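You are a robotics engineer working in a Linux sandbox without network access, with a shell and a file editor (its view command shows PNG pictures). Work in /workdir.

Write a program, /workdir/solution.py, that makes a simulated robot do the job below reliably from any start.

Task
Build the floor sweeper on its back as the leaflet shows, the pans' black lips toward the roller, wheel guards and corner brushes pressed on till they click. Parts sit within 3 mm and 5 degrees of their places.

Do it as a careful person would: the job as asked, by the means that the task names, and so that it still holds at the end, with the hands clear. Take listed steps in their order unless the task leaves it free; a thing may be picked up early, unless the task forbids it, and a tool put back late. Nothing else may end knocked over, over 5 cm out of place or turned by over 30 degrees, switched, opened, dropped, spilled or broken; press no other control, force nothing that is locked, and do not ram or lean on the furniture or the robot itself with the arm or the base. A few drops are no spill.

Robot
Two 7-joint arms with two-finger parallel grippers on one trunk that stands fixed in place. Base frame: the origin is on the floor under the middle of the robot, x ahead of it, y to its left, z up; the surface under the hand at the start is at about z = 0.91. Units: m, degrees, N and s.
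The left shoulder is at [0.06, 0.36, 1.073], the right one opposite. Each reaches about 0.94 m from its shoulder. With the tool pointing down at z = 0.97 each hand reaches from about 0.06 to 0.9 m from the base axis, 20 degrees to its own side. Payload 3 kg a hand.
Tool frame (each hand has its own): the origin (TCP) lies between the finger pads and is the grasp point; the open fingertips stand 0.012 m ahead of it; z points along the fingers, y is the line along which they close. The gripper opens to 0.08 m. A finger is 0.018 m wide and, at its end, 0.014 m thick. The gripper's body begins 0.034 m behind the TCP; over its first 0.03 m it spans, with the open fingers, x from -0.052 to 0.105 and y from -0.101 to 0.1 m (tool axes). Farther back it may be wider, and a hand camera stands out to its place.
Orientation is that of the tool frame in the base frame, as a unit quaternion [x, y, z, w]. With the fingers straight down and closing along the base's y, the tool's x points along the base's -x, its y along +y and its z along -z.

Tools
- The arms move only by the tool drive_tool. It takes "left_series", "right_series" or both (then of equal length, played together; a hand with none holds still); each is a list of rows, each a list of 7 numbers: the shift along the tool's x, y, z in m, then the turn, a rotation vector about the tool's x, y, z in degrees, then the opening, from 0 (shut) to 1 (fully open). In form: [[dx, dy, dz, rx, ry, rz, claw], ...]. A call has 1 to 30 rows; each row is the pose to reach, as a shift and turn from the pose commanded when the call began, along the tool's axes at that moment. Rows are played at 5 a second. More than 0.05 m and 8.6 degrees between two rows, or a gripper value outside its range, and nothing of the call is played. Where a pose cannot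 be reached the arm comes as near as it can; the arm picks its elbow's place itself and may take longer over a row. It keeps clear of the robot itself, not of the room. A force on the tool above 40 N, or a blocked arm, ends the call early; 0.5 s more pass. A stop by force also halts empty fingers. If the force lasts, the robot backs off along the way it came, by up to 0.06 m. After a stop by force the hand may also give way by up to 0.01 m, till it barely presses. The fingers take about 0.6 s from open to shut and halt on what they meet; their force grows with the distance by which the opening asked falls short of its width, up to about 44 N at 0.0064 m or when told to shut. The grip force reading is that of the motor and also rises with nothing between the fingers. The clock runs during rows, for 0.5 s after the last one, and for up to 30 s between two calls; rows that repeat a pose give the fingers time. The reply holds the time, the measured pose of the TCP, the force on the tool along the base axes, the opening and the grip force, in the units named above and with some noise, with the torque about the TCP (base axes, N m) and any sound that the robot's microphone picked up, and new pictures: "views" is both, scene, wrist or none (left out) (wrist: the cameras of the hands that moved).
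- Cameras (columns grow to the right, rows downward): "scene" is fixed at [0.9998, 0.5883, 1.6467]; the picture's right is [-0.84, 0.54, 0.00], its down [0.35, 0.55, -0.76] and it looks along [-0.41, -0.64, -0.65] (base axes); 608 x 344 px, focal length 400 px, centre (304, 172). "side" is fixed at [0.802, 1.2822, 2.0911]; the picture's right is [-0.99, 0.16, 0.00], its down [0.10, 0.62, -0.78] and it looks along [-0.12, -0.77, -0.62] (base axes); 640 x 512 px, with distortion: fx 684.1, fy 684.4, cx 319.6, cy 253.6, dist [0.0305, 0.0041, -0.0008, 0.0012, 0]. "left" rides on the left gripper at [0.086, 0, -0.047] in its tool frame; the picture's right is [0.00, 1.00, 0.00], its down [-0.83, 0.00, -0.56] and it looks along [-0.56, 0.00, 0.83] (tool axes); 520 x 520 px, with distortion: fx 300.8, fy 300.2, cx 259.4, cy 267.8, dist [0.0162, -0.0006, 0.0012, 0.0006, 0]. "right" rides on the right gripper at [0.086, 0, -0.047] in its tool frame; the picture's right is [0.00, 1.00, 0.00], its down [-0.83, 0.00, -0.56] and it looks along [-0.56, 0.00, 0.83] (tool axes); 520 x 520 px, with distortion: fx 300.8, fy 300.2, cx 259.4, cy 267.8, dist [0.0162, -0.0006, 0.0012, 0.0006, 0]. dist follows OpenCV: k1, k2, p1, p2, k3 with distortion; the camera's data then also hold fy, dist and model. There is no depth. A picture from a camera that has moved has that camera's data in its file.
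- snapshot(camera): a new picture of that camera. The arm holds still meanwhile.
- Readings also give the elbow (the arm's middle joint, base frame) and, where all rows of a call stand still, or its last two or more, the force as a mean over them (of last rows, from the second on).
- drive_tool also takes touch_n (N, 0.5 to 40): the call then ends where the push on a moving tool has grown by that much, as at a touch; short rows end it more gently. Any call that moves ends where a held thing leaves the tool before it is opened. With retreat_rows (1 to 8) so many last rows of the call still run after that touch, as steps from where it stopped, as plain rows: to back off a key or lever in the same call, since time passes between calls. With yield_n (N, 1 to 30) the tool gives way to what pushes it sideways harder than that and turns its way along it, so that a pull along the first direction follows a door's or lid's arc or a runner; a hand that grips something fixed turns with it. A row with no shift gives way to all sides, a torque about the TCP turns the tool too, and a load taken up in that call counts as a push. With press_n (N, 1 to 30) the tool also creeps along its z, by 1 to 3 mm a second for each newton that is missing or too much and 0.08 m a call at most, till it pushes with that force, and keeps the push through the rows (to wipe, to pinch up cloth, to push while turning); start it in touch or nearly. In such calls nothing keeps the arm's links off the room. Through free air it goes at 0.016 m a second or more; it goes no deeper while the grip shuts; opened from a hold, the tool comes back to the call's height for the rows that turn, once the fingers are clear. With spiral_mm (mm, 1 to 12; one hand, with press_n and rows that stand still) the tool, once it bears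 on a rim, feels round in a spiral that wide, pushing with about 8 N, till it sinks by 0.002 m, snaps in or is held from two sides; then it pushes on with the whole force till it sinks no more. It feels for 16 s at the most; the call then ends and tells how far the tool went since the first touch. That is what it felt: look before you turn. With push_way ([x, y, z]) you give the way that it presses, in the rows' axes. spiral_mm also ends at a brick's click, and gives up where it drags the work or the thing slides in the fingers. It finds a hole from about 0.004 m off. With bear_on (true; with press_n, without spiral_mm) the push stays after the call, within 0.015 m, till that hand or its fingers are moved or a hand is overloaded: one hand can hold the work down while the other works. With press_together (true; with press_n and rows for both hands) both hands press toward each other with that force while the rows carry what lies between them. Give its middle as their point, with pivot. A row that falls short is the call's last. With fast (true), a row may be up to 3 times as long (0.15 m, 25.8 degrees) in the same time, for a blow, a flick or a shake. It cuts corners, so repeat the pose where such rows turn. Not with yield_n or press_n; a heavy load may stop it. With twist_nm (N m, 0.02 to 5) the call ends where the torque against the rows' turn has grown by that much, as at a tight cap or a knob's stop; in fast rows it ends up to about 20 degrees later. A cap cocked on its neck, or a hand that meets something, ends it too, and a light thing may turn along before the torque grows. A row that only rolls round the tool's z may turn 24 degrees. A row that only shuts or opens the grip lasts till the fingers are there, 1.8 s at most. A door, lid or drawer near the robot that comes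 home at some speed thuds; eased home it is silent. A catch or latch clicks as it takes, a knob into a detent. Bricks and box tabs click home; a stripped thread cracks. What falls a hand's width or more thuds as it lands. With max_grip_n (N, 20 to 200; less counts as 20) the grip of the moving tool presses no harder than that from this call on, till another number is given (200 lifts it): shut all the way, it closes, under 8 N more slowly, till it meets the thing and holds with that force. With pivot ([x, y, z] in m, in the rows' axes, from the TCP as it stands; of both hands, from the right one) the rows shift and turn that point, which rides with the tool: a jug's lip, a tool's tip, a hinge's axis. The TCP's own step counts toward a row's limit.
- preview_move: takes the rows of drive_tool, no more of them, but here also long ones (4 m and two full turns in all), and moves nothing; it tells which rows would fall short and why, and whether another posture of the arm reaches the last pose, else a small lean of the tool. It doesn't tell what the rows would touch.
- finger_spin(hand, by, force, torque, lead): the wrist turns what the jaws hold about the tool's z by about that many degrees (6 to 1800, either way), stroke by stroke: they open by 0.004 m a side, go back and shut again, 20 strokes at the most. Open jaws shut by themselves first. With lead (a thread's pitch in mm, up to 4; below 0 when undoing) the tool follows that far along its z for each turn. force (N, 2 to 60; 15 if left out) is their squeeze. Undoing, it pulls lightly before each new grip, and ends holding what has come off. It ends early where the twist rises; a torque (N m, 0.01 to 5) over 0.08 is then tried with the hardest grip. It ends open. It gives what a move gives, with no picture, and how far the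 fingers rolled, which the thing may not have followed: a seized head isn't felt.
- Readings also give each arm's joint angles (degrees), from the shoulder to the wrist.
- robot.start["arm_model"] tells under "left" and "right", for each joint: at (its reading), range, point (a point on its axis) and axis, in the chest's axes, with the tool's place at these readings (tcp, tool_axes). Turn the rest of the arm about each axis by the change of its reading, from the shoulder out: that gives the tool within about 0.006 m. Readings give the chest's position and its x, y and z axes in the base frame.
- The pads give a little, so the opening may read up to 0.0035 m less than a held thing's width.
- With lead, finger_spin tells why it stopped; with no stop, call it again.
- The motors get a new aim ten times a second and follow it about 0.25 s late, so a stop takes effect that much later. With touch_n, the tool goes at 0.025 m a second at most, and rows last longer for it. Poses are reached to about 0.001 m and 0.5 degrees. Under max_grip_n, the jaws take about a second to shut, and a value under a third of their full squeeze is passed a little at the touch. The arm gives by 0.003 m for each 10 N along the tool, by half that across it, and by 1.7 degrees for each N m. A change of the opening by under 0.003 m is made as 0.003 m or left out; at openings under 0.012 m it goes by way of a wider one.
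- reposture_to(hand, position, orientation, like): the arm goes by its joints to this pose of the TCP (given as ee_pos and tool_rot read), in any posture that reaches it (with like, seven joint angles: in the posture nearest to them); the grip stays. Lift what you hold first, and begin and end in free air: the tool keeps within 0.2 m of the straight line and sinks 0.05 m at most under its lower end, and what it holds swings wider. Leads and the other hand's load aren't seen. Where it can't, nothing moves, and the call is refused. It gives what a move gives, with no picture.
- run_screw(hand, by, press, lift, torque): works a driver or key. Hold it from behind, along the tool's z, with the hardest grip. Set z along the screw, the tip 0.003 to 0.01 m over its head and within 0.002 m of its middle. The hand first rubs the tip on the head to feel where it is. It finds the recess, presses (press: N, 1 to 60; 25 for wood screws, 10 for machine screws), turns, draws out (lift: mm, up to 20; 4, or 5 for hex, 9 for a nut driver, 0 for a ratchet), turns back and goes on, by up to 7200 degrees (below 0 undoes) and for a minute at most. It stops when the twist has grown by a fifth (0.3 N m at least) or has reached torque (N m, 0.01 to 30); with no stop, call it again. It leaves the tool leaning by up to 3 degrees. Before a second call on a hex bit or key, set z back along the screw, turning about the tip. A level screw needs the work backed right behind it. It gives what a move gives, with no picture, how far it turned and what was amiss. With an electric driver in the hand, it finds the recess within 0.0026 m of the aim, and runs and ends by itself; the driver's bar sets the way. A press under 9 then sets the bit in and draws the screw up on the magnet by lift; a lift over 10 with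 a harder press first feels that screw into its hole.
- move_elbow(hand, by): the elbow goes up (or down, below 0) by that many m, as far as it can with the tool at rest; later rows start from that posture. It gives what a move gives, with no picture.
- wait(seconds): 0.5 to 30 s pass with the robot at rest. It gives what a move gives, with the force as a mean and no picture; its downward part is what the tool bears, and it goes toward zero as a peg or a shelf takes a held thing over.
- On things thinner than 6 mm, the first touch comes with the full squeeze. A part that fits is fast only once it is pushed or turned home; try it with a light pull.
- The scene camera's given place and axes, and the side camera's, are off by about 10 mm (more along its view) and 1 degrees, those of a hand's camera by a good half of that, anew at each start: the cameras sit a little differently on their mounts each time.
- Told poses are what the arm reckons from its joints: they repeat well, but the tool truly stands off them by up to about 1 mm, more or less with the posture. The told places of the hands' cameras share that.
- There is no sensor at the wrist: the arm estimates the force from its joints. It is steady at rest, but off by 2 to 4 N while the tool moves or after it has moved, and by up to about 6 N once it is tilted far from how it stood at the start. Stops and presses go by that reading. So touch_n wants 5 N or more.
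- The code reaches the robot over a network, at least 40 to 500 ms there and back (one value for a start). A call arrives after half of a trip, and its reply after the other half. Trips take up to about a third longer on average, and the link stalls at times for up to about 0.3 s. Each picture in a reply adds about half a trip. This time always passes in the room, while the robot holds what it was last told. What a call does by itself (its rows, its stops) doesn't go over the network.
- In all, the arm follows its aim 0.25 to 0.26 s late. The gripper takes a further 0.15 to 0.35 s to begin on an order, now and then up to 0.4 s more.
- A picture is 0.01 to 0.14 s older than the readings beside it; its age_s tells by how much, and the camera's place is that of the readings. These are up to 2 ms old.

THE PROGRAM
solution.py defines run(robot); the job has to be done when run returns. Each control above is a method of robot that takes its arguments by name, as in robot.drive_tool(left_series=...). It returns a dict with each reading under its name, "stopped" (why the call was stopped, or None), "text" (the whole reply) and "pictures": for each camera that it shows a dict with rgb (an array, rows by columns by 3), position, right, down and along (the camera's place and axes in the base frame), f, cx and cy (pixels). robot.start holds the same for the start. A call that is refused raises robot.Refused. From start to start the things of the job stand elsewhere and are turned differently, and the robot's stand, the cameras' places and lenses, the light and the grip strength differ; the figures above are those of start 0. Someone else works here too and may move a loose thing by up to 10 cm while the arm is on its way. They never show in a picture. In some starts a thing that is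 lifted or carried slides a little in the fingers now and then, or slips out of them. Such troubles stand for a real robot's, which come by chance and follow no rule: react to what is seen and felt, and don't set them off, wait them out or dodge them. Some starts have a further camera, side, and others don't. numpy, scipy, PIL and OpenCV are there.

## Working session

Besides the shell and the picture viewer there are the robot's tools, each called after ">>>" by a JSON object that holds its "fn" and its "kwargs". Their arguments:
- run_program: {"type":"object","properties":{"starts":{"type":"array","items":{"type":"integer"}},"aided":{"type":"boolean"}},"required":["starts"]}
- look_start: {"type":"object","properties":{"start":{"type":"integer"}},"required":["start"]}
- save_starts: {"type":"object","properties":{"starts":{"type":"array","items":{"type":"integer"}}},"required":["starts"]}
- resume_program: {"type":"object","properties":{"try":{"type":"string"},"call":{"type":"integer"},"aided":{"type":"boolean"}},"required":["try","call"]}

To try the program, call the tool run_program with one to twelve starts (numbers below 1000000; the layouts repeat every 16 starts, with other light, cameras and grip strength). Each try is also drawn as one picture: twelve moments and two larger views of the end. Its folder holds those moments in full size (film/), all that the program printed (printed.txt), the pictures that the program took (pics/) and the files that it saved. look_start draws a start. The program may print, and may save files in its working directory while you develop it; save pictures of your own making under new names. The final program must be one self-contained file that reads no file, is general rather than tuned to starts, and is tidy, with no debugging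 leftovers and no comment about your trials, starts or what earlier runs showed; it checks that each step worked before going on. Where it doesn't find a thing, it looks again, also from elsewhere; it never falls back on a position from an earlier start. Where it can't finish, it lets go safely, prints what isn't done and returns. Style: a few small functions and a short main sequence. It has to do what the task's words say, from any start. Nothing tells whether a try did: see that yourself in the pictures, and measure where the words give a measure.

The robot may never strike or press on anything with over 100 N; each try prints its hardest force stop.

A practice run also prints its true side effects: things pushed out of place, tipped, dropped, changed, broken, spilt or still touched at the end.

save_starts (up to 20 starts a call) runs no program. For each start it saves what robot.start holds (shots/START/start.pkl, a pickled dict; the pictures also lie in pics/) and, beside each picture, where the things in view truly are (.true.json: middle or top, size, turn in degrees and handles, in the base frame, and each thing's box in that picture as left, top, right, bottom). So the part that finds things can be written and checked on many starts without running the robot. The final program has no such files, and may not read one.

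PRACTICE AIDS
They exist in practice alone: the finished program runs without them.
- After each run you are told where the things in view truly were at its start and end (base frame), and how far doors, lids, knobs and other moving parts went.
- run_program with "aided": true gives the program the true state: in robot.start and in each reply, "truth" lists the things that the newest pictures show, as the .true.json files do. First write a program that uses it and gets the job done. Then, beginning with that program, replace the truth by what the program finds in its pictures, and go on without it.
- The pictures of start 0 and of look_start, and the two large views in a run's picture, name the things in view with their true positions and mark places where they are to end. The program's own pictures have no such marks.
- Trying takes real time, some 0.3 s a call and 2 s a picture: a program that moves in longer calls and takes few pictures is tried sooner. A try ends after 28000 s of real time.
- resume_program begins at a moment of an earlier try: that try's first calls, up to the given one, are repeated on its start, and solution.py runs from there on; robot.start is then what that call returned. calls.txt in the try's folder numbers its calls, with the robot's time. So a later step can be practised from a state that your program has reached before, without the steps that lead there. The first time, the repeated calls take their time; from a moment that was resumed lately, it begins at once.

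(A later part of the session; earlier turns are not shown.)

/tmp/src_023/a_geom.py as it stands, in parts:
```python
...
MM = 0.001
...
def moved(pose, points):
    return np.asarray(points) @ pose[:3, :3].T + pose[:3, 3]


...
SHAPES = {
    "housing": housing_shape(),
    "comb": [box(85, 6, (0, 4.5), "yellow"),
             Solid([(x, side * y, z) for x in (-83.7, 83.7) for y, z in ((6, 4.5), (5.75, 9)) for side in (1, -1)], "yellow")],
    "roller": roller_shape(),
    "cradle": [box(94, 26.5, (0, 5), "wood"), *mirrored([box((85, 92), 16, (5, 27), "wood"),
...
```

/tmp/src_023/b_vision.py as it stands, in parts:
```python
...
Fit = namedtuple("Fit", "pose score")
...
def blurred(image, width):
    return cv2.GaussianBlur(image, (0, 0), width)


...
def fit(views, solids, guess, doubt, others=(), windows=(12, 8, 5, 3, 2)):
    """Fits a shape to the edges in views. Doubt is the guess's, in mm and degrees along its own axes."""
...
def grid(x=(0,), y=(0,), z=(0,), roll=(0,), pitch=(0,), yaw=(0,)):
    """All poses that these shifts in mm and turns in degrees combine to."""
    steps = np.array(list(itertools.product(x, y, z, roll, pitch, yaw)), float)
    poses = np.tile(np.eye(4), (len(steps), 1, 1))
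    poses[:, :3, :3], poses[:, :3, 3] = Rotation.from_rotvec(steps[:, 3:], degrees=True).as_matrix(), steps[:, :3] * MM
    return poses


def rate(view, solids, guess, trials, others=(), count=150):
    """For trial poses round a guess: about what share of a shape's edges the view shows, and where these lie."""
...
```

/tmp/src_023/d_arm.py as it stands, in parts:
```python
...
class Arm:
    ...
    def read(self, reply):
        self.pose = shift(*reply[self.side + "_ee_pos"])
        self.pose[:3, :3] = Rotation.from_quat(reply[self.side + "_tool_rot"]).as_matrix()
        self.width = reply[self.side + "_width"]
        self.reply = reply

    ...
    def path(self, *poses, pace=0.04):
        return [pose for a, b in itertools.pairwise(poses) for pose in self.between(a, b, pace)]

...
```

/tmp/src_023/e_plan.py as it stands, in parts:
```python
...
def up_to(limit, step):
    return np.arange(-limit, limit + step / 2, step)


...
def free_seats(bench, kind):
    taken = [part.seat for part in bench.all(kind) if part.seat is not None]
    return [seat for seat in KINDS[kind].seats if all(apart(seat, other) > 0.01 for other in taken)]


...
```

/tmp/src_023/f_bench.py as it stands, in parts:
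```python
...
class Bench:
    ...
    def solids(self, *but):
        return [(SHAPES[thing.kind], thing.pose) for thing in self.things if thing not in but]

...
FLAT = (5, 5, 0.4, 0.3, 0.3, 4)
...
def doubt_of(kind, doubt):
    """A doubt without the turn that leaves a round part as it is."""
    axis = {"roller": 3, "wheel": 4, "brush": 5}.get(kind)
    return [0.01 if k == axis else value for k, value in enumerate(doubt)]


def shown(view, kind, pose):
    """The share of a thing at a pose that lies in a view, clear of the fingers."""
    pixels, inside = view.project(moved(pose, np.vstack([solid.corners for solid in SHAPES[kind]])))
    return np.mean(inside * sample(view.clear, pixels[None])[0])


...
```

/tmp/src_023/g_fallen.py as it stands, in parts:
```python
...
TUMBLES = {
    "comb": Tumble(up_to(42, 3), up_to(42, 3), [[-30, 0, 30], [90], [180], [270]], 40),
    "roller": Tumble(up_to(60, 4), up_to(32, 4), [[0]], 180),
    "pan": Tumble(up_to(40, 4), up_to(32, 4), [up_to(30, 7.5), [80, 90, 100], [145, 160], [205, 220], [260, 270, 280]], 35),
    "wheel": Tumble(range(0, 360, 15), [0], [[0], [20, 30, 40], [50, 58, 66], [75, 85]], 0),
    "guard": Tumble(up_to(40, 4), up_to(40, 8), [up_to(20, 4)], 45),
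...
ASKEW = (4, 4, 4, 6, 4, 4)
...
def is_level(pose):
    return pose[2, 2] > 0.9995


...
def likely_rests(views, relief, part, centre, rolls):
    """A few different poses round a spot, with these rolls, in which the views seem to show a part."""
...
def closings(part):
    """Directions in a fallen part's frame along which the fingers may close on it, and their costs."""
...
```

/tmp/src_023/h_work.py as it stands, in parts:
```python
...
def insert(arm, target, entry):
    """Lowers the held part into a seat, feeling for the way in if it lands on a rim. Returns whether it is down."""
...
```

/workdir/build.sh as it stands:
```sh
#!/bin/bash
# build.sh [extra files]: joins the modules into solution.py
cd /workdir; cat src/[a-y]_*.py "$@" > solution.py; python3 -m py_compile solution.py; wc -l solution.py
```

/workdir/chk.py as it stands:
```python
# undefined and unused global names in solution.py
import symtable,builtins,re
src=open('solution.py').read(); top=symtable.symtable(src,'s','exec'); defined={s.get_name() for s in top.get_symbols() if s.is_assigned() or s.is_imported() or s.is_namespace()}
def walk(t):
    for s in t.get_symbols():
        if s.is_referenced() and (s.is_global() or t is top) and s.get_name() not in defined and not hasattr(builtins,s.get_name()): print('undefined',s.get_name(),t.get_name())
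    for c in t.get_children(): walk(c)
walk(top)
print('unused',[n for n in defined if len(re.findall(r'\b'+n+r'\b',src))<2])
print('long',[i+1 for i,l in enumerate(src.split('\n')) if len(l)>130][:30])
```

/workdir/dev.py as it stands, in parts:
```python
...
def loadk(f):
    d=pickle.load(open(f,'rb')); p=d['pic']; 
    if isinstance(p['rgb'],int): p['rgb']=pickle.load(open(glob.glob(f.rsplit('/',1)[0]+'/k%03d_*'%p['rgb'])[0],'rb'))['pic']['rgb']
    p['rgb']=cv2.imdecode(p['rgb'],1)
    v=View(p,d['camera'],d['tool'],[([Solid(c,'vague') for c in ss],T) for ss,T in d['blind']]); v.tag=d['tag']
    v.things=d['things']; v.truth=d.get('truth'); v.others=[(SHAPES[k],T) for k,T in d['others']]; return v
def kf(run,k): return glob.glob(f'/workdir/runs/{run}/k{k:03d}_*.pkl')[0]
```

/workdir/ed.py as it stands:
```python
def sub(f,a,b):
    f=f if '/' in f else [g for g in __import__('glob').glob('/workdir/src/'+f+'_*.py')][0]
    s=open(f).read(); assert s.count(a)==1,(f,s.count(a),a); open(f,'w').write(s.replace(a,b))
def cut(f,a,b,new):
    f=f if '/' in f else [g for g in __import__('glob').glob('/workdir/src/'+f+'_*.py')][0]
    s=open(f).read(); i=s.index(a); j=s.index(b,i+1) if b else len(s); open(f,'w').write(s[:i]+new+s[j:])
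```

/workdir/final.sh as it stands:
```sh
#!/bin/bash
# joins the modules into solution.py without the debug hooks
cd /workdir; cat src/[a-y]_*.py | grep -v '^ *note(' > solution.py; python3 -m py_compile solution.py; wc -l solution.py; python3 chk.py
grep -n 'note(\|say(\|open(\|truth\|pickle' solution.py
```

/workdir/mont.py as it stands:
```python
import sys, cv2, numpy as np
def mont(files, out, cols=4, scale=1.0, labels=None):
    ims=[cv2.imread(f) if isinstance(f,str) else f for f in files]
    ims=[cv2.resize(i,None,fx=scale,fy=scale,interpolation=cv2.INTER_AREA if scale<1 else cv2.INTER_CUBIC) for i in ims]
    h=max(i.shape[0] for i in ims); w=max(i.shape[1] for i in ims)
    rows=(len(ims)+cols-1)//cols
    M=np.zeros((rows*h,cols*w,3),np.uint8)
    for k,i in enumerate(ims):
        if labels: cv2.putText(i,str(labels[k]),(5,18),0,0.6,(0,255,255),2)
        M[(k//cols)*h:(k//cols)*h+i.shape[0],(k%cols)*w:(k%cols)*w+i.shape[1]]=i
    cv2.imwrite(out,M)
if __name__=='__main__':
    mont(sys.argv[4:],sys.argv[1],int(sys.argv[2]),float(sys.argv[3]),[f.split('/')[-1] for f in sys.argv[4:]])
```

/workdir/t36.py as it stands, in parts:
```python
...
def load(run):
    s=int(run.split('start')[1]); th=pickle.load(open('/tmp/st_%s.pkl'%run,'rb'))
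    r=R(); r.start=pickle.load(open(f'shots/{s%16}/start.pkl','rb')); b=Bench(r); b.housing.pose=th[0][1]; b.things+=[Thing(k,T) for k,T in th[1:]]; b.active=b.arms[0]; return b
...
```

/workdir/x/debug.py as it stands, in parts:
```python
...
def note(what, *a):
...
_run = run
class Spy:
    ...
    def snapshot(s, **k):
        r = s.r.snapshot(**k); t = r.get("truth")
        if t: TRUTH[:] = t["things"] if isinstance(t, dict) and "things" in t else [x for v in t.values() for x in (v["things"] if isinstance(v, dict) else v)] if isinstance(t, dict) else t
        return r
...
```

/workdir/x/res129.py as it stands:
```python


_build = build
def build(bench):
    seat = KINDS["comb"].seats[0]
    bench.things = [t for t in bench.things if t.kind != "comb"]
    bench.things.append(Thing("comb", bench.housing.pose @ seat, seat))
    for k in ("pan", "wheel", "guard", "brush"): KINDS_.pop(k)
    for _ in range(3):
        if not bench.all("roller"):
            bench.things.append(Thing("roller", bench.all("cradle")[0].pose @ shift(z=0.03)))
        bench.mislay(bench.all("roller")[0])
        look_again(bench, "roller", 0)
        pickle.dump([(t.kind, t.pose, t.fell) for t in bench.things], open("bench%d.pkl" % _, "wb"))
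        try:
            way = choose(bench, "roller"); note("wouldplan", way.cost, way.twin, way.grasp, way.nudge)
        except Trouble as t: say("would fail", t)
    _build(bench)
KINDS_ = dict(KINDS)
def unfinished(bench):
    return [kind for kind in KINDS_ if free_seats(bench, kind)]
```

>>> {"fn": "resume_program", "kwargs": {"try": "024_start129", "call": 110, "aided": true}}

```text
start 129: the program crashed; ended at 292 s after 0 calls; force stops 0; side effects: none; picture: runs/025_start129/film.png
truly, at the start (base frame, m): red sweeper housing middle [0.637, 0.072, 0.934], turned -133.0 degrees; yellow comb middle [0.86, 0.204, 0.914], turned -121.0 degrees; brush roller middle [0.954, 0.109, 0.94], turned -113.0 degrees; grey dust pan middle [0.755, 0.331, 0.934], turned -135.0 degrees; grey dust pan middle [0.808, 0.27, 0.934], turned 41.0 degrees; sweeper wheel middle [0.343, -0.122, 0.942], turned -134.0 degrees; sweeper wheel middle [0.398, -0.174, 0.942], turned -134.0 degrees; sweeper wheel middle [0.453, -0.227, 0.942], turned -134.0 degrees; sweeper wheel middle [0.508, -0.279, 0.942], turned -134.0 degrees; black wheel guard middle [0.508, -0.044, 0.917], turned -133.0 degrees; black wheel guard middle [0.445, -0.086, 0.917], turned -132.0 degrees; corner brush middle [0.635, -0.189, 0.922], turned -176.0 degrees; corner brush middle [0.582, -0.157, 0.922], turned 50.0 degrees; corner brush middle [0.749, -0.057, 0.922], turned -71.0 degrees; corner brush middle [0.543, -0.212, 0.922], turned 22.0 degrees; sweeper leaflet middle [0.817, -0.216, 1.043], turned -135.0 degrees
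truly, at the end (base frame, m): red sweeper housing middle [0.637, 0.071, 0.934], turned -133.0 degrees; yellow comb middle [0.637, 0.072, 0.918], turned -133.0 degrees; brush roller middle [0.965, 0.102, 0.944], turned -123.0 degrees; grey dust pan middle [0.755, 0.331, 0.934], turned -135.0 degrees; grey dust pan middle [0.808, 0.27, 0.934], turned 41.0 degrees; sweeper wheel middle [0.343, -0.122, 0.942], turned -134.0 degrees; sweeper wheel middle [0.398, -0.174, 0.942], turned -134.0 degrees; sweeper wheel middle [0.453, -0.227, 0.942], turned -134.0 degrees; sweeper wheel middle [0.508, -0.279, 0.942], turned -134.0 degrees; black wheel guard middle [0.508, -0.044, 0.917], turned -133.0 degrees; black wheel guard middle [0.445, -0.086, 0.917], turned -132.0 degrees; corner brush middle [0.635, -0.189, 0.922], turned -176.0 degrees; corner brush middle [0.582, -0.157, 0.922], turned 50.0 degrees; corner brush middle [0.749, -0.057, 0.922], turned -71.0 degrees; corner brush middle [0.543, -0.212, 0.922], turned 22.0 degrees; sweeper leaflet middle [0.817, -0.216, 1.043], turned -135.0 degrees
truly, parts that move: top sink unit drawer slides from 0 (shut) to 475 (open) mm: 0 at the start, 0 to 0 on the way, 0 at the end
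Traceback (most recent call last):
  File "solution.py", line 1873, in run
    def run(robot): _run(Spy(robot))
                    ~~~~^^^^^^^^^^^^
  File "solution.py", line 1803, in run
    bench = Bench(robot)
  File "solution.py", line 933, in __init__
    self.arms = [Arm(robot, side) for side in ("left", "right")]
                 ~~~^^^^^^^^^^^^^
  File "solution.py", line 612, in __init__
    self.told_mount = inverse(self.pose) @ camera_pose(robot.start["pictures"][side])
                                                       ~~~~~~~~~~~~~~~~~~~~~~~^^^^^^
KeyError: 'right'
```

```bash
cd /workdir && cat >> x/res129.py <<'EOF'
def run(robot):
    s = Spy(robot); s.start = dict(robot.start)
    s.start["pictures"] = {c: robot.snapshot(camera=c)["pictures"][c] for c in ("left", "right")}
    if "arm_model" not in s.start: s.start["arm_model"] = pickle.load(open("/workdir/shots/1/start.pkl", "rb"))["arm_model"]
    _run(s)
EOF
ls shots | head -30 | tr '\n' ' '; ./build.sh x/debug.py x/res129.py
```

```text
0 1 10 11 12 13 14 15 2 3 4 5 6 7 8 9 1904 solution.py
```

>>> {"fn": "resume_program", "kwargs": {"try": "024_start129", "call": 110, "aided": true}}

```text
start 129: the program ran to its end; ended at 940 s after 195 calls; force stops 0; side effects: none; picture: runs/026_start129/film.png
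truly, at the start (base frame, m): red sweeper housing middle [0.637, 0.072, 0.934], turned -133.0 degrees; yellow comb middle [0.86, 0.204, 0.914], turned -121.0 degrees; brush roller middle [0.954, 0.109, 0.94], turned -113.0 degrees; grey dust pan middle [0.755, 0.331, 0.934], turned -135.0 degrees; grey dust pan middle [0.808, 0.27, 0.934], turned 41.0 degrees; sweeper wheel middle [0.343, -0.122, 0.942], turned -134.0 degrees; sweeper wheel middle [0.398, -0.174, 0.942], turned -134.0 degrees; sweeper wheel middle [0.453, -0.227, 0.942], turned -134.0 degrees; sweeper wheel middle [0.508, -0.279, 0.942], turned -134.0 degrees; black wheel guard middle [0.508, -0.044, 0.917], turned -133.0 degrees; black wheel guard middle [0.445, -0.086, 0.917], turned -132.0 degrees; corner brush middle [0.635, -0.189, 0.922], turned -176.0 degrees; corner brush middle [0.582, -0.157, 0.922], turned 50.0 degrees; corner brush middle [0.749, -0.057, 0.922], turned -71.0 degrees; corner brush middle [0.543, -0.212, 0.922], turned 22.0 degrees; sweeper leaflet middle [0.817, -0.216, 1.043], turned -135.0 degrees
truly, at the end (base frame, m): red sweeper housing middle [0.637, 0.071, 0.934], turned -133.0 degrees; yellow comb middle [0.637, 0.072, 0.918], turned -133.0 degrees; brush roller middle [1.046, 0.033, 0.931], turned -129.0 degrees; grey dust pan middle [0.755, 0.331, 0.934], turned -135.0 degrees; grey dust pan middle [0.808, 0.27, 0.934], turned 41.0 degrees; sweeper wheel middle [0.343, -0.122, 0.942], turned -134.0 degrees; sweeper wheel middle [0.398, -0.174, 0.942], turned -134.0 degrees; sweeper wheel middle [0.453, -0.227, 0.942], turned -134.0 degrees; sweeper wheel middle [0.508, -0.279, 0.942], turned -134.0 degrees; black wheel guard middle [0.508, -0.044,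 0.917], turned -133.0 degrees; black wheel guard middle [0.445, -0.086, 0.917], turned -132.0 degrees; corner brush middle [0.635, -0.189, 0.922], turned -176.0 degrees; corner brush middle [0.582, -0.157, 0.922], turned 50.0 degrees; corner brush middle [0.749, -0.057, 0.922], turned -71.0 degrees; corner brush middle [0.543, -0.212, 0.922], turned 22.0 degrees
truly, parts that move: top sink unit drawer slides from 0 (shut) to 475 (open) mm: 0 at the start, 0 to 0 on the way, 0 at the end
looking again: the roller is not where it was
looking again: the roller is not where it was
looking again: the roller is not where it was
looking again: no hand gets at the roller
looking again: lifting the roller was stopped: stopped in row 8 (left hand): the held thing left the tool; the commanded pose is now the measured one
looking again: the roller is not where it was
looking again: no roller is to be seen
not done: roller
```

```bash
cd /workdir && python3 lg.py 026_start129/ 2 | grep -v "^review\|^cal" | cut -c1-230
```

```text
== 026_start129
  k26 find .91/.91 [0.1 0.1 0.1 | -0.01 -0.01 -0.03] T[ 0 1 -1]
fallen roller [28, 29, 30, 31] round (-245, 219, 0) 0.74(-245, 220, 35) r0 0.65(-245, 216, 38) r0 0.51(-244, 212, 36) r0 0.38(-242, 206, 33) r0 T [((-246, 221, 34), 101)]
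wouldplan 10.396 [0 0 0 | 0 -63.04 168.60] [-60.0 0 6.9 | -179.32 0 -15.69] Nudge(skew=0, rake=0)
  k37 find .93/.93 [0.6 1.4 -0.2 | 0 0.06 0.11] T[-1 0 0]
fallen roller [39, 40, 41, 42] round (-245, 219, 0) 0.64(-245, 214, 38) r0 0.45(-243, 208, 32) r0 0.33(-243, 209, 39) r0 0.32(-243, 219, 29) r0 T [((-246, 220, 34), 101)]
wouldplan 9.5638 [0 0 0 | 0 -64.51 168.04] [-60.0 0 5.5 | -180.00 0 0] Nudge(skew=0, rake=0)
  k47 find .91/.91 [0 0.2 0.1 | 0 0.02 0] T[-1 -1 -1]
fallen roller [49, 50, 51, 52] round (-244, 214, 0) 0.46(-244, 211, 35) r0 0.42(-243, 210, 33) r0 0.29(-244, 210, 39) r0 0.29(-244, 207, 38) r0 T [((-246, 219, 34), 101)]
wouldplan 12.8092 [0 0 0 | 0 -54.13 171.67] [-60.0 0 10.4 | -178.46 0 -23.49] Nudge(skew=0, rake=0)
plan roller left 12.8092 41.5 [0 0 0 | 0 -54.13 171.67] [-60.0 0 10.4 | -178.46 0 -23.49] [0 0 34.5 | 0 0 180.00] Nudge(skew=0, rake=0)
  k57 locate .56 [0.2 1.9 -0.1 | 0 -0.06 1.55] T[-1 2 3]
TROUBLE the roller is not where it was [-194.0 113.3 169.6 | -136.34 83.78 36.86] 0.0802
  k58 find .90/.90 [0 -0.1 0.2 | 0.01 0.01 0.01] T[-1 -1 -1]
fallen roller [60, 61, 62, 63] round (-244, 216, -1) 0.44(-242, 208, 31) r0 0.44(-244, 210, 37) r0 0.41(-245, 221, 30) r0 0.31(-245, 226, 28) r0 T [((-246, 220, 33), 101)]
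plan roller left 16.7704 41.5 [0 0 0 | 0 -54.13 171.67] [-60.0 0 10.9 | -177.27 0 -31.26] [0 0 34.5 | 0 0 180.00] Nudge(skew=0, rake=0)
  k68 locate .73 [0.4 8.1 0.3 | 0 0.01 7.56] T[-2 -6 2]
  k69 locate .57 [1.8 -3.8 0.1 | 0 -0.04 -3.33] T[-4 -2 2]
TROUBLE the roller is not where it was [-159.9 210.9 84.0 | 27.45 -147.99 -43.85] 0.049
  k71 find .93/.94 [-0.2 -4.2 0 | -0.02 0.01 0.01] T[ 0 0 -1]
fallen roller [72, 73, 74, 75] round (-245, 226, -1) 0.50(-244, 212, 35) r0 0.36(-245, 222, 29) r0 0.34(-244, 208, 39) r0 0.29(-258, 203, 35) r0 T [((-246, 220, 33), 101)]
plan roller left 8.1419 41.5 [0 0 0 | 38.00 0 0] [60.0 0 4.7 | 0 -175.00 0] [0 0 34.5 | 0 0 0] Nudge(skew=0, rake=0)
  k80 locate .58 [-0.4 0.8 0.1 | 0 -0.07 0.23] T[-1 7 -2]
  k81 locate .30 [-0.5 3.8 0.4 | 0 -0.18 0.96] T[ 0 3 -2]
TROUBLE the roller is not where it was [-180.5 180.4 86.2 | 8.97 -168.35 -57.75] 0.049
  k83 find .93/.94 [0.2 -3.8 -0.1 | 0.03 0.01 -0.02] T[-1 -1 -1]
fallen roller [84, 85, 86, 87] round (-245, 213, -1) 0.53(-245, 222, 31) r0 0.50(-244, 212, 35) r0 0.33(-242, 200, 34) r0 0.31(-244, 206, 39) r0 T [((-246, 219, 33), 101)]
TROUBLE no hand gets at the roller [-276.2 85.2 170.0 | -96.12 120.76 25.83] 0.049
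  k93 find .94/.95 [0 -4.2 -0.1 | 0 0 0.04] T[-1 0 -1]
fallen roller [94, 95, 96, 97] round (-245, 222, 0) 0.56(-245, 215, 37) r0 0.36(-244, 208, 37) r0 0.31(-244, 207, 38) r0 0.26(-240, 206, 38) r0 T [((-246, 220, 34), 101)]
plan roller left 8.728 41.5 [0 0 0 | 0 -61.56 169.14] [-60.0 0 4.7 | 0 175.00 0] [0 0 34.5 | 0 0 0] Nudge(skew=0, rake=0)
  k102 locate .72 [-1.1 0.3 0 | 0 -0.03 0.47] T[ 0 5 -3]
  k103 locate .50 [0.8 0.3 0.8 | 0 -0.30 0.60] T[-1 5 -4]
reached [0.5 -0.1 -0.6 | -0.18 0.25 0.05] False
gripped roller 0.0399 28.0 [0.2 0 -0.2 | 0.10 0.25 0]
      STOP 751.0 stopped in row 8 (left hand): the held thing left the tool; the commanded pose is now the measured one
TROUBLE lifting the roller was stopped: stopped in row 8 (left hand): the held thing left the tool; the commanded pose is now the measured one [-184.7 216.6 109.4 | -140.03 -12.33 1.75] 0.0289
down [-0.2 1.8 -2.6 | -0.19 0.05 0] [1.8, -1.6, 0.6] [0.37, 0.43, 0.29]
  k104 find .93/.93 [-0.1 0.2 0 | 0.01 0 0] T[ 0 -1 -1]
fallen roller [106, 107, 108, 109] round (-244, 215, 0) 0.24(-216, 197, 30) r0 0.24(-242, 195, 29) r0 0.23(-223, 184, 32) r0 0.21(-242, 195, 32) r0 T [((-250, 326, 21), 49)]
plan roller left 4.3596 41.5 [-2.0 -15.5 0 | 0 0 -15.00] [-60.0 0 4.0 | -180.00 0 0] [0 0 34.5 | 0 0 180.00] Nudge(skew=-15, rake=0)
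  k114 locate .39 [8.9 -11.8 0 | 0 -0.02 -7.81] T[-361 -394 0]
TROUBLE the roller is not where it was [149.6 9.6 169.8 | 119.05 -114.00 21.22] 0.0486
  k115 find .94/.94 [0.1 -0.1 0 | -0.01 0.01 -0.06] T[-1 -1 0]
fallen roller [117, 118, 119, 120] round (153, -26, 0) 0.34(144, -28, 45) r0 0.25(147, -21, 45) r0 0.18(164, 18, 36) r0 0.16(147, 11, 44) r0 T []
fallen roller [121, 122, 123, 124] round (96, 36, 0) 0.23(80, 74, 54) r0 0.23(78, 74, 48) r0 0.20(78, 85, 54) r0 0.20(72, 78, 58) r0 T []
fallen roller [125, 126, 127, 128] round (70, -45, 0) 0.26(86, -49, 55) r0 0.18(111, -40, 55) r0 0.14(119, -44, 56) r0 0.08(-2, -1, 34) r0 T []
fallen roller [129, 130, 131, 132] round (128, -107, 0) 0.22(152, -77, 31) r0 0.22(174, -81, 41) r0 0.21(86, -74, 58) r0 0.21(136, -66, 49) r0 T []
fallen roller [133, 134, 135, 136] round (211, -89, 0) 0.36(252, -54, 43) r0 0.30(237, -58, 31) r0 0.24(180, -45, 35) r0 0.20(176, -79, 32) r0 T []
fallen roller [137, 138, 139, 140] round (236, -7, 1) 0.24(239, 18, 35) r0 0.16(189, 6, 40) r0 0.14(203, -45, 34) r0 0.13(203, -32, 33) r0 T []
fallen roller [141, 142, 143, 144] round (178, 55, 0) 0.37(144, 83, 40) r0 0.17(172, 61, 55) r0 0.15(163, 40, 53) r0 0.14(131, 39, 59) r0 T []
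fallen roller [145, 146, 147, 148] round (45, 91, 0) 0.17(51, 57, 57) r0 0.16(53, 58, 49) r0 0.16(50, 61, 53) r0 0.15(50, 73, 56) r0 T []
fallen roller [149, 150, 151, 152] round (0, 21, 0) 0.08(46, 45, 49) r0 0.06(0, 50, 45) r0 0.04(-1, 42, 38) r0 0.03(5, 39, 42) r0 T []
fallen roller [153, 154, 155, 156] round (-3, -61, 0) 0.13(4, -37, 35) r0 0.12(32, -53, 41) r0 0.12(32, -46, 41) r0 0.07(8, -39, 33) r0 T []
fallen roller [157, 158, 159, 160] round (36, -135, 0) 0.16(2, -101, 50) r0 0.14(59, -100, 53) r0 0.11(54, -101, 51) r0 0.10(51, -106, 48) r0 T []
fallen roller [161, 162, 163, 164] round (106, -179, 0) 0.22(93, -157, 22) r0 0.18(155, -197, 33) r0 0.17(145, -166, 21) r0 0.17(145, -166, 21) r0 T []
fallen roller [165, 166, 167, 168] round (188, -182, 0) 0.22(198, -167, 21) r0 0.20(177, -135, 24) r0 0.20(193, -157, 30) r0 0.16(177, -179, 24) r0 T []
fallen roller [169, 170, 171, 172] round (262, -144, 1) 0.25(267, -89, 33) r0 0.23(228, -104, 24) r0 0.23(264, -97, 25) r0 0.21(263, -89, 26) r0 T []
fallen roller [173, 174, 175, 176] round (306, -74, 1) 0.32(293, -22, 43) r0 0.25(284, -32, 45) r0 0.24(281, -42, 48) r0 0.23(306, -35, 49) r0 T []
fallen roller [177, 178, 179, 180] round (309, 9, 1) 0.28(279, -22, 31) r0 0.25(269, -18, 41) r0 0.22(268, -22, 33) r0 0.21(270, -22, 33) r0 T []
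fallen roller [181, 182, 183, 184] round (271, 82, 1) 0.28(262, 31, 32) r0 0.23(291, 63, 46) r0 0.19(289, 59, 40) r0 0.18(266, 90, 40) r0 T []
fallen roller [185, 186, 187, 188] round (201, 127, 0) 0.30(209, 80, 38) r0 0.27(248, 117, 40) r0 0.26(253, 114, 42) r0 0.26(254, 123, 43) r0 T []
fallen roller [189, 190, 191, 192] round (118, 130, 0) 0.21(168, 118, 55) r0 0.20(134, 106, 51) r0 0.18(136, 106, 53) r0 0.18(141, 90, 38) r0 T []
TROUBLE no roller is to be seen [148.0 112.8 170.0 | -164.67 -49.28 -29.12] 0.0802
```

```bash
cd /workdir && ./final.sh >/dev/null; cmp solution.py /tmp/solution_023.py; for d in runs/01[2-9]_* runs/02[0-4]_*; do grep -H "stopped in row.*left the tool\|not between" $d/printed.txt | sed 's/runs\///; s/\/printed.txt:looking again//' | cut -c1-100; done; grep -h "SLID" runs/01[6-9]*/log.txt runs/02[0-2]*/log.txt | wc -l; ls -d runs/01[2-9]_* runs/02[0-4]_* | wc -l; cat sh2.py
```

```text
016_start1: the brush is not between the fingers
018_start46: lifting the comb was stopped: stopped in row 9 (left hand): the held thing left the too
018_start46: the left arm was stopped on its way: stopped in row 12 (left hand): the held thing left
019_start52: lifting the roller was stopped: stopped in row 7 (left hand): the held thing left the t
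019_start61: the left arm was stopped on its way: stopped in row 13 (left hand): the held thing left
020_start71: lifting the pan was stopped: stopped in row 7 (left hand): the held thing left the tool
020_start71: lifting the wheel was stopped: stopped in row 8 (right hand): the held thing left the t
020_start75: lifting the guard was stopped: stopped in row 8 (left hand): the held thing left the to
022_start83: lifting the guard was stopped: stopped in row 8 (left hand): the held thing left the to
022_start91: lifting the pan was stopped: stopped in row 9 (left hand): the held thing left the tool
023_start100: lifting the pan was stopped: stopped in row 6 (left hand): the held thing left the too
024_start129: lifting the roller was stopped: stopped in row 7 (left hand): the held thing left the 
78
84
from dev import *
import sys
# sh2.py cols zoom run:k[g] ...   (g: draw the guess, n: draw nothing)
cols,zoom=int(sys.argv[1]),float(sys.argv[2]); ims=[];L=[]
for a in sys.argv[3:]:
    if ':' in a: run,a=a.split(':')
    f=kf(run,int(a.rstrip('gn'))); v=loadk(f); th=[] if a[-1]=='n' else v.things if 'survey' in f else [v.things[a[-1]=='g']]
    ims.append(draw(v,[(SHAPES[k],T) for k,T in th],v.others,zoom,g=.55,crop=520 if zoom>1 and th else None)); L.append(f.split('/')[-1][:-4]+a[-1]*a[-1].isalpha())
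mont(ims,'v/a.png',cols,1,L)
```

```bash
cd /workdir && export OMP_NUM_THREADS=1 && python3 sh2.py 4 0.75 026_start129:49 50 51 52 57 69 81 103 && cat dev.py | head -60
```

```text
import glob,json,pickle,cv2,numpy as np,time
from mont import mont
exec(''.join(open(f).read() for f in sorted(glob.glob('/workdir/src/[a-y]_*.py'))))
def loadpic(f):
    p=json.load(open(f[:-4]+'.json')); p['rgb']=cv2.imread(f)[...,::-1].copy(); return p
def draw(view,things,others=(),zoom=1.0,g=0.75,crop=None):
    im=(np.clip(view.image[...,::-1]*0.8,0,1)**g*255).astype(np.uint8)
    im=cv2.resize(im,None,fx=zoom,fy=zoom,interpolation=cv2.INTER_CUBIC); allp=[]
    for s,T in things:
        E=outline(view,s,T,[o for o in things if o[1] is not T]+list(others)); pts=E.points
        if not len(pts): continue
        f,a,c=find_edges(view,E,T,3); px=view.project(moved(T,pts))[0]; m=abs(((f-px)*a).sum(1)); allp.append(px)
        for p,mm,cc in zip(px,m,c):
            cv2.circle(im,tuple(int(round(((q+.5)*zoom-.5)*16)) for q in p),16,(0,255,0) if mm<1.0 and cc>.5 else (0,255,255) if mm<1.5 and cc>.3 else (255,0,255),-1,cv2.LINE_AA,4)
    if crop and allp:
        c=(np.vstack(allp).mean(0)*zoom).astype(int); c=np.clip(c,crop//2,np.array(im.shape[1::-1])-crop//2); im=im[c[1]-crop//2:c[1]+crop//2,c[0]-crop//2:c[0]+crop//2]
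    return np.ascontiguousarray(im)
def fmt(T):
    s=to_steps(T); return '[%.1f %.1f %.1f | %.2f %.2f %.2f]'%(*s[:3]*1000,*s[3:])
def truth(i):
    th={}
    for c in ('scene','side','left','right'):
        for f in glob.glob(f'/workdir/shots/{i%16}/pics/000_{c}.true.json'):
            for t in json.load(open(f))['things']: th[(t['name'],tuple(t['centre']))]=t
    o={}
    for t in th.values():
        k=t['name'].split()[-1]; o.setdefault(k,[]).append(shift(*t['centre'][:2],0.91)@turn(z=t['yaw']))
    return o
def loadk(f):
    d=pickle.load(open(f,'rb')); p=d['pic']; 
    if isinstance(p['rgb'],int): p['rgb']=pickle.load(open(glob.glob(f.rsplit('/',1)[0]+'/k%03d_*'%p['rgb'])[0],'rb'))['pic']['rgb']
    p['rgb']=cv2.imdecode(p['rgb'],1)
    v=View(p,d['camera'],d['tool'],[([Solid(c,'vague') for c in ss],T) for ss,T in d['blind']]); v.tag=d['tag']
    v.things=d['things']; v.truth=d.get('truth'); v.others=[(SHAPES[k],T) for k,T in d['others']]; return v
def kf(run,k): return glob.glob(f'/workdir/runs/{run}/k{k:03d}_*.pkl')[0]
```

View /workdir/v/a.png

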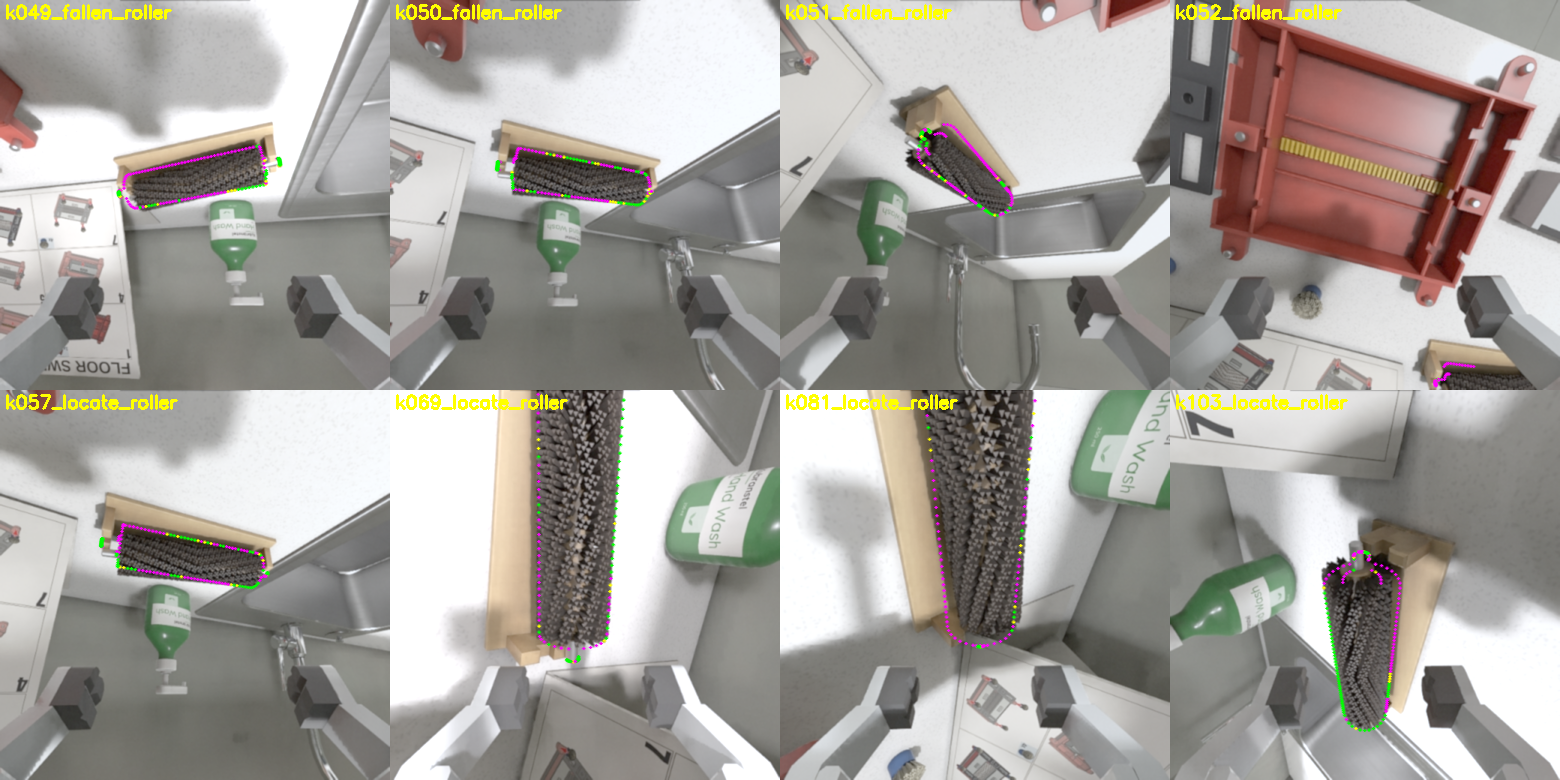

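```bash
cd /workdir && export OMP_NUM_THREADS=1 && cat > t41.py <<'EOF'
from dev import *
import re,sys
MID = dict(comb=4.5, roller=0, pan=24, wheel=0, guard=7, brush=12)
AROUND = grid(x=up_to(3,3), y=up_to(9,1.5), z=up_to(6,2), pitch=up_to(3,3), yaw=up_to(4,2))
def score(views,kind,pose,s): return s*min(sum(shown(v,kind,pose) for v in views)/2,1)
def polish(views,kind,pose,others):
    trials=pose@AROUND
    merits=sum(rate(v,SHAPES[kind],pose,trials,others,80)[0] for v in views)
    p,s=fit(views,SHAPES[kind],trials[merits.argmax()],doubt_of(kind,ASKEW),others,(5,3,2))
    return p,score(views,kind,p,s)
for d in sorted(glob.glob('/workdir/runs/'+sys.argv[1]+'*')):
    try: L=open(d+'/log.txt').read().split('\n')
    except: continue
    for l in L:
        m=re.match(r'fallen (\w+) \[([\d, ]+)\] round .*?\) ([\d.]+)\(',l)
        if not m or (len(sys.argv)>2 and m[1] not in sys.argv[2]) or l.endswith('T []'): continue
        kind=m[1]; views=[loadk(kf(d.split('/')[-1],int(k))) for k in m[2].split(',')]; pose=views[0].things[0][1]
        tr=[np.array(t['centre']) for t in views[0].truth if t['name'].endswith(kind)]
        def err(p): c=moved(p,(0,0,MID[kind]*MM)); return (min((t-c for t in tr),key=np.linalg.norm)@p[:3,:3]*1000).round().astype(int)
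        t0=time.time(); p,s=polish(views,kind,pose,views[0].others); p2,s2=polish(views,kind,p,views[0].others)
        print(d.split('/')[-1][:3]+d.split('start')[-1].rjust(4),m[2].split(',')[0],kind,m[3],err(pose),'-> %.2f'%s,err(p),'-> %.2f'%s2,err(p2),'%.1fs'%((time.time()-t0)/2))
EOF
python3 t41.py 026; python3 t41.py '01[7-9]' roller;  python3 t41.py '02[0-2]' roller
```

```text
026 129 28 roller 0.74 [-1  0 -1] -> 0.70 [-1  1 -1] -> 0.69 [-1  1 -1] 1.0s
026 129 39 roller 0.64 [ 0  6 -4] -> 0.76 [ 0 -1 -1] -> 0.76 [ 0 -1 -1] 0.6s
026 129 49 roller 0.46 [-1  8 -1] -> 0.62 [ 0  1 -1] -> 0.65 [ 0  2 -1] 0.7s
026 129 60 roller 0.44 [ 1 12  2] -> 0.70 [ 0  3 -2] -> 0.71 [ 0  2 -2] 0.8s
026 129 72 roller 0.50 [-1  7 -1] -> 0.64 [-1  1 -2] -> 0.78 [-1  0  0] 0.7s
026 129 84 roller 0.53 [-1 -2  3] -> 0.80 [0 0 0] -> 0.79 [0 0 0] 0.6s
026 129 94 roller 0.56 [-1  5 -3] -> 0.73 [-1  0  0] -> 0.77 [-1 -1  0] 0.8s
026 129 106 roller 0.24 [  22 -131  -10] -> 0.29 [  13 -129   -6] -> 0.29 [  13 -129   -6] 0.6s
020  65 49 roller 0.28 [-11 -34  -5] -> 0.28 [ -9 -36  -4] -> 0.28 [ -3 -38  -2] 0.3s
020  65 57 roller 0.27 [-43 108  -6] -> 0.36 [-41 113   3] -> 0.31 [-41 114   4] 0.5s
020  69 97 roller 0.19 [-25  -7  11] -> 0.21 [-28   0  19] -> 0.19 [-28   4  11] 0.6s
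020  69 132 roller 0.64 [0 0 0] -> 0.58 [0 0 0] -> 0.58 [1 0 0] 0.7s
020  71 55 roller 0.83 [ 1 -1  0] -> 0.83 [ 1 -1  0] -> 0.84 [ 1 -1  0] 0.6s
020  75 42 roller 0.69 [ 0 -2  0] -> 0.68 [ 0 -2  0] -> 0.68 [ 0 -2  0] 0.6s
020  76 50 roller 0.71 [-1  0 -1] -> 0.71 [-1  0 -1] -> 0.71 [-1  0  0] 0.6s
```

```bash
cd /workdir && export OMP_NUM_THREADS=1 && (timeout 550 python3 t41.py '01[7-9]' comb,pan,wheel,guard,brush > /tmp/p1.txt & timeout 550 python3 t41.py '02[0-2]' comb,pan,wheel,guard,brush > /tmp/p2.txt; wait); cat /tmp/p1.txt /tmp/p2.txt | python3 -c "
import sys,re,numpy as np
n=0;same=0
for l in sys.stdin:
    s=[float(x) for x in re.findall(r' (\d\.\d\d) \[',l)]; e=[np.linalg.norm([float(v) for v in x.split()]) for x in re.findall(r'\[(.*?)\]',l)]; n+=1
    if max(s[1:])>s[0]+0.03 and max(s)>0.33: print(l.strip())
    else: same+=1
print(n,same)"
```

```text
020  66 130 guard 0.40 [ 1  0 -9] -> 0.56 [-1  0 -9] -> 0.55 [-1  0 -9] 0.6s
020  66 146 guard 0.55 [ 3  0 -6] -> 0.73 [ 3  0 -1] -> 0.78 [3 0 0] 0.6s
020  66 150 guard 0.42 [ 3 13 -8] -> 0.76 [2 0 0] -> 0.73 [3 0 1] 0.6s
020  66 199 guard 0.47 [ 3  1 -3] -> 0.67 [  1   0 -10] -> 0.67 [  1   0 -10] 0.7s
020  66 211 guard 0.53 [-2 -1 -7] -> 0.65 [ -1   0 -10] -> 0.66 [ -1   0 -10] 0.7s
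020  66 235 guard 0.46 [ 2  1 -3] -> 0.48 [ 3  1 -4] -> 0.67 [ 1  0 -9] 0.7s
020  66 239 guard 0.29 [  5   6 -12] -> 0.52 [ 1  4 -3] -> 0.52 [ 1  4 -3] 0.6s
020  69 440 brush 0.48 [ 1 -3 -2] -> 0.58 [-1  1 -2] -> 0.57 [-1  1 -2] 0.5s
020  71 140 wheel 0.27 [ 40  16 -16] -> 0.30 [ 37  20 -10] -> 0.36 [34 23 -7] 0.6s
020  71 218 guard 0.28 [  8  -5 -12] -> 0.47 [ 2  0 -3] -> 0.62 [ 1  0 -1] 0.7s
020  71 238 guard 0.49 [  1  -1 -10] -> 0.63 [ 0  0 -9] -> 0.64 [  1  -1 -10] 0.6s
020  71 280 guard 0.72 [  1  -1 -10] -> 0.76 [  1  -1 -10] -> 0.75 [  1  -1 -10] 0.7s
020  71 399 brush 0.71 [1 0 0] -> 0.75 [1 0 0] -> 0.76 [1 0 0] 0.6s
020  76 26 comb 0.84 [-1  0 -1] -> 0.94 [-1  0  0] -> 0.94 [-1  0 -1] 0.6s
020  76 142 guard 0.20 [271 -31 -25] -> 0.13 [270 -39 -46] -> 0.35 [256 -36 -90] 0.5s
020  76 158 guard 0.41 [-3 -1 -6] -> 0.67 [-1  0 -9] -> 0.62 [-1  0 -9] 0.6s
020  77 32 comb 0.85 [-1  1  0] -> 0.93 [-1  1  1] -> 0.93 [-1  1  1] 0.5s
020  77 64 pan 0.39 [  2   1 -10] -> 0.49 [  2   0 -12] -> 0.49 [  1   0 -12] 0.8s
020  77 72 pan 0.31 [  1   4 -11] -> 0.57 [  2   0 -11] -> 0.57 [  2   0 -11] 0.8s
022  53 126 brush 0.54 [0 0 0] -> 0.65 [-1  1  2] -> 0.65 [-1  1  2] 0.5s
022  81 160 brush 0.48 [ 0  0 -2] -> 0.51 [ 0  0 -2] -> 0.54 [-1  0 -2] 0.6s
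022  82 145 brush 0.31 [-74  39 -36] -> 0.37 [-67  42 -40] -> 0.37 [-58  47 -43] 0.5s
022  82 209 brush 0.65 [-1  0  0] -> 0.70 [-1 -1  1] -> 0.70 [-1 -1  1] 0.6s
022  91 199 brush 0.58 [ 0 -1  0] -> 0.62 [ 1 -2  0] -> 0.57 [ 1 -1  0] 0.9s
022  92 130 brush 0.55 [2 1 0] -> 0.61 [3 2 1] -> 0.58 [3 2 1] 0.8s
166 141
```

```bash
cd /workdir && cat > /tmp/e2.py <<'EOF'
import sys; sys.path.insert(0,'/workdir')
from ed import sub, cut
sub('g', '''ASKEW = (4, 4, 4, 6, 4, 4)
''', '''ASKEW = (4, 4, 4, 6, 4, 4)
AROUND = grid(x=up_to(3, 3), y=up_to(9, 1.5), z=up_to(6, 2), pitch=up_to(3, 3), yaw=up_to(4, 2))
''')
cut('g', 'def find_fallen(', 'def closings(', '''def credit(found):
    """A fit's score, with a little more for lying upright and level."""
    return found.score * (1 + 0.08 * found.pose[2, 2] + 0.05 * is_level(found.pose))


def find_fallen(bench, views, part, centre):
    """The best fit of a part in a free seat, or in any way in which it could lie round a spot."""
    kind, relief, others, soft = part.kind, bench.relief(), bench.solids(), [copy.copy(view) for view in views]
    for view in soft:
        view.image = blurred(view.image, 1.5)

    def fitted(guess, doubt, windows):
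        pose, score = fit(views, SHAPES[kind], guess, doubt_of(kind, doubt), others, windows)
        return Fit(pose, score * min(sum(shown(view, kind, pose) for view in views) / 2, 1))

    guesses = [pose for rolls in TUMBLES[kind].rolls for pose in likely_rests(soft, relief, part, centre, rolls)]
    guesses += [bench.housing.pose @ seat for seat in free_seats(bench, kind)]
    fits = [fitted(guess, FLAT if is_level(guess) else ASKEW, (8, 5, 3, 2)) for guess in guesses]
    best = max(fits, key=credit)
    for _ in range(2 if kind != "brush" and best.score > 0.25 else 0):
        trials = best.pose @ AROUND
        merits = sum(rate(view, SHAPES[kind], best.pose, trials, others, 80)[0] for view in views)
        best = max(best, fitted(trials[merits.argmax()], ASKEW, (5, 3, 2)), key=credit)
    note("fallen", bench, views, part, centre, [best] + fits)
    return best


''')
sub('h', 'for _ in range(100):', 'for _ in range(120):')
sub('h', 'if mishaps[step] > 6:', 'if mishaps[step] > 9:')
EOF
python3 /tmp/e2.py; ./build.sh x/debug.py x/res129.py
```

```text
1918 solution.py
```

>>> {"fn": "resume_program", "kwargs": {"try": "024_start129", "call": 110, "aided": true}}

```text
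start 129: the program ran to its end; ended at 577 s after 113 calls; force stops 0; side effects: none; picture: runs/027_start129/film.png
truly, at the start (base frame, m): red sweeper housing middle [0.637, 0.072, 0.934], turned -133.0 degrees; yellow comb middle [0.86, 0.204, 0.914], turned -121.0 degrees; brush roller middle [0.954, 0.109, 0.94], turned -113.0 degrees; grey dust pan middle [0.755, 0.331, 0.934], turned -135.0 degrees; grey dust pan middle [0.808, 0.27, 0.934], turned 41.0 degrees; sweeper wheel middle [0.343, -0.122, 0.942], turned -134.0 degrees; sweeper wheel middle [0.398, -0.174, 0.942], turned -134.0 degrees; sweeper wheel middle [0.453, -0.227, 0.942], turned -134.0 degrees; sweeper wheel middle [0.508, -0.279, 0.942], turned -134.0 degrees; black wheel guard middle [0.508, -0.044, 0.917], turned -133.0 degrees; black wheel guard middle [0.445, -0.086, 0.917], turned -132.0 degrees; corner brush middle [0.635, -0.189, 0.922], turned -176.0 degrees; corner brush middle [0.582, -0.157, 0.922], turned 50.0 degrees; corner brush middle [0.749, -0.057, 0.922], turned -71.0 degrees; corner brush middle [0.543, -0.212, 0.922], turned 22.0 degrees; sweeper leaflet middle [0.817, -0.216, 1.043], turned -135.0 degrees
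truly, at the end (base frame, m): red sweeper housing middle [0.638, 0.072, 0.934], turned -133.0 degrees; yellow comb middle [0.638, 0.072, 0.918], turned -133.0 degrees; brush roller middle [0.639, 0.072, 0.945], turned -133.0 degrees; grey dust pan middle [0.755, 0.331, 0.934], turned -135.0 degrees; grey dust pan middle [0.808, 0.27, 0.934], turned 41.0 degrees; sweeper wheel middle [0.343, -0.122, 0.942], turned -134.0 degrees; sweeper wheel middle [0.398, -0.174, 0.942], turned -134.0 degrees; sweeper wheel middle [0.453, -0.227, 0.942], turned -134.0 degrees; sweeper wheel middle [0.508, -0.279, 0.942], turned -134.0 degrees; black wheel guard middle [0.508, -0.044, 0.917], turned -133.0 degrees; black wheel guard middle [0.445, -0.086, 0.917], turned -132.0 degrees; corner brush middle [0.635, -0.189, 0.922], turned -176.0 degrees; corner brush middle [0.582, -0.157, 0.922], turned 50.0 degrees; corner brush middle [0.749, -0.057, 0.922], turned -71.0 degrees; corner brush middle [0.543, -0.212, 0.922], turned 22.0 degrees
truly, parts that move: top sink unit drawer slides from 0 (shut) to 475 (open) mm: 0 at the start, 0 to 0 on the way, 0 at the end
the sweeper is built
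```

```bash
cd /workdir; python3 lg.py 027_start129/ 2 | grep -v "^review\|^cal" | cut -c1-200 | head -50
```

```text
== 027_start129
  k26 find .91/.91 [0.1 -0.3 -0.4 | 0.03 -0.07 0] T[0 1 0]
fallen roller [28, 29, 30, 31] round (-244, 219, 1) 0.66(-244, 221, 35) r0 0.62(-244, 216, 39) r0 0.51(-243, 213, 36) r0 0.47(-244, 222, 33) r0 T [((-245, 221, 35), 101)]
wouldplan 10.323 [0 0 0 | 0 -63.04 168.60] [-60.0 0 6.9 | -179.32 0 -15.69] Nudge(skew=0, rake=0)
  k37 find .93/.93 [0.6 1.8 0.3 | -0.02 0.12 -0.01] T[-1 -1 0]
fallen roller [39, 40, 41, 42] round (-245, 219, 0) 0.75(-245, 220, 34) r0 0.67(-244, 217, 36) r0 0.65(-244, 213, 38) r0 0.41(-243, 208, 32) r0 T [((-246, 219, 34), 101)]
wouldplan 10.9668 [0 0 0 | 0 -64.51 168.04] [-60.0 0 7.7 | -179.83 0 -7.85] Nudge(skew=0, rake=0)
  k47 find .91/.91 [-0.1 -0.3 -0.1 | -0.03 0.02 0] T[-1 0 0]
fallen roller [49, 50, 51, 52] round (-245, 220, 0) 0.67(-245, 219, 35) r0 0.67(-245, 219, 35) r0 0.44(-243, 210, 31) r0 0.43(-244, 218, 32) r0 T [((-246, 220, 34), 101)]
wouldplan 13.0514 [0 0 0 | 0 -64.51 168.04] [-60.0 0 9.2 | -179.83 0 -7.85] Nudge(skew=0, rake=0)
plan roller left 13.0514 41.5 [0 0 0 | 0 -64.51 168.04] [-60.0 0 9.2 | -179.83 0 -7.85] [0 0 34.5 | 0 0 180.00] Nudge(skew=0, rake=0)
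  k57 locate .61 [0.2 0.6 0.1 | 0 0 -1.65] T[-1 1 -1]
  k58 locate .81 [0.3 -0.3 0.1 | 0 -0.07 0.04] T[-1 1 -1]
reached [-0.4 1.1 -0.5 | 0.17 -0.17 0.18] False
gripped roller 0.0407 28.1 [-0.4 0.7 -0.1 | -0.12 -0.38 -0.03]
  k59 foll .76 [-0.7 -0.1 0 | 0.03 -0.03 -0.01] T[0 0 0]
down [0.6 -0.3 -0.1 | -0.10 -0.43 0.02] [-1.2, 0.4, 5.4] [0.14, 0.04, 0.06]
  k60 foll .79 [-0.6 0.5 -0.2 | 0.01 0 0.01] T[-1 -1 0]
  k61 judge .68/.75 [-1.5 0.6 1.3 | 0 -0.02 -0.03] T[ 0 -1 -1]
seat roller 0.68 True
```

```bash
cd /workdir && ./final.sh && rm -rf /tmp/src_028 && cp -r src /tmp/src_028 && cp solution.py /tmp/solution_028.py
```

```text
1800 solution.py
undefined self top
undefined pose top
undefined c top
undefined d top
undefined upper top
unused ['run']
long []
```

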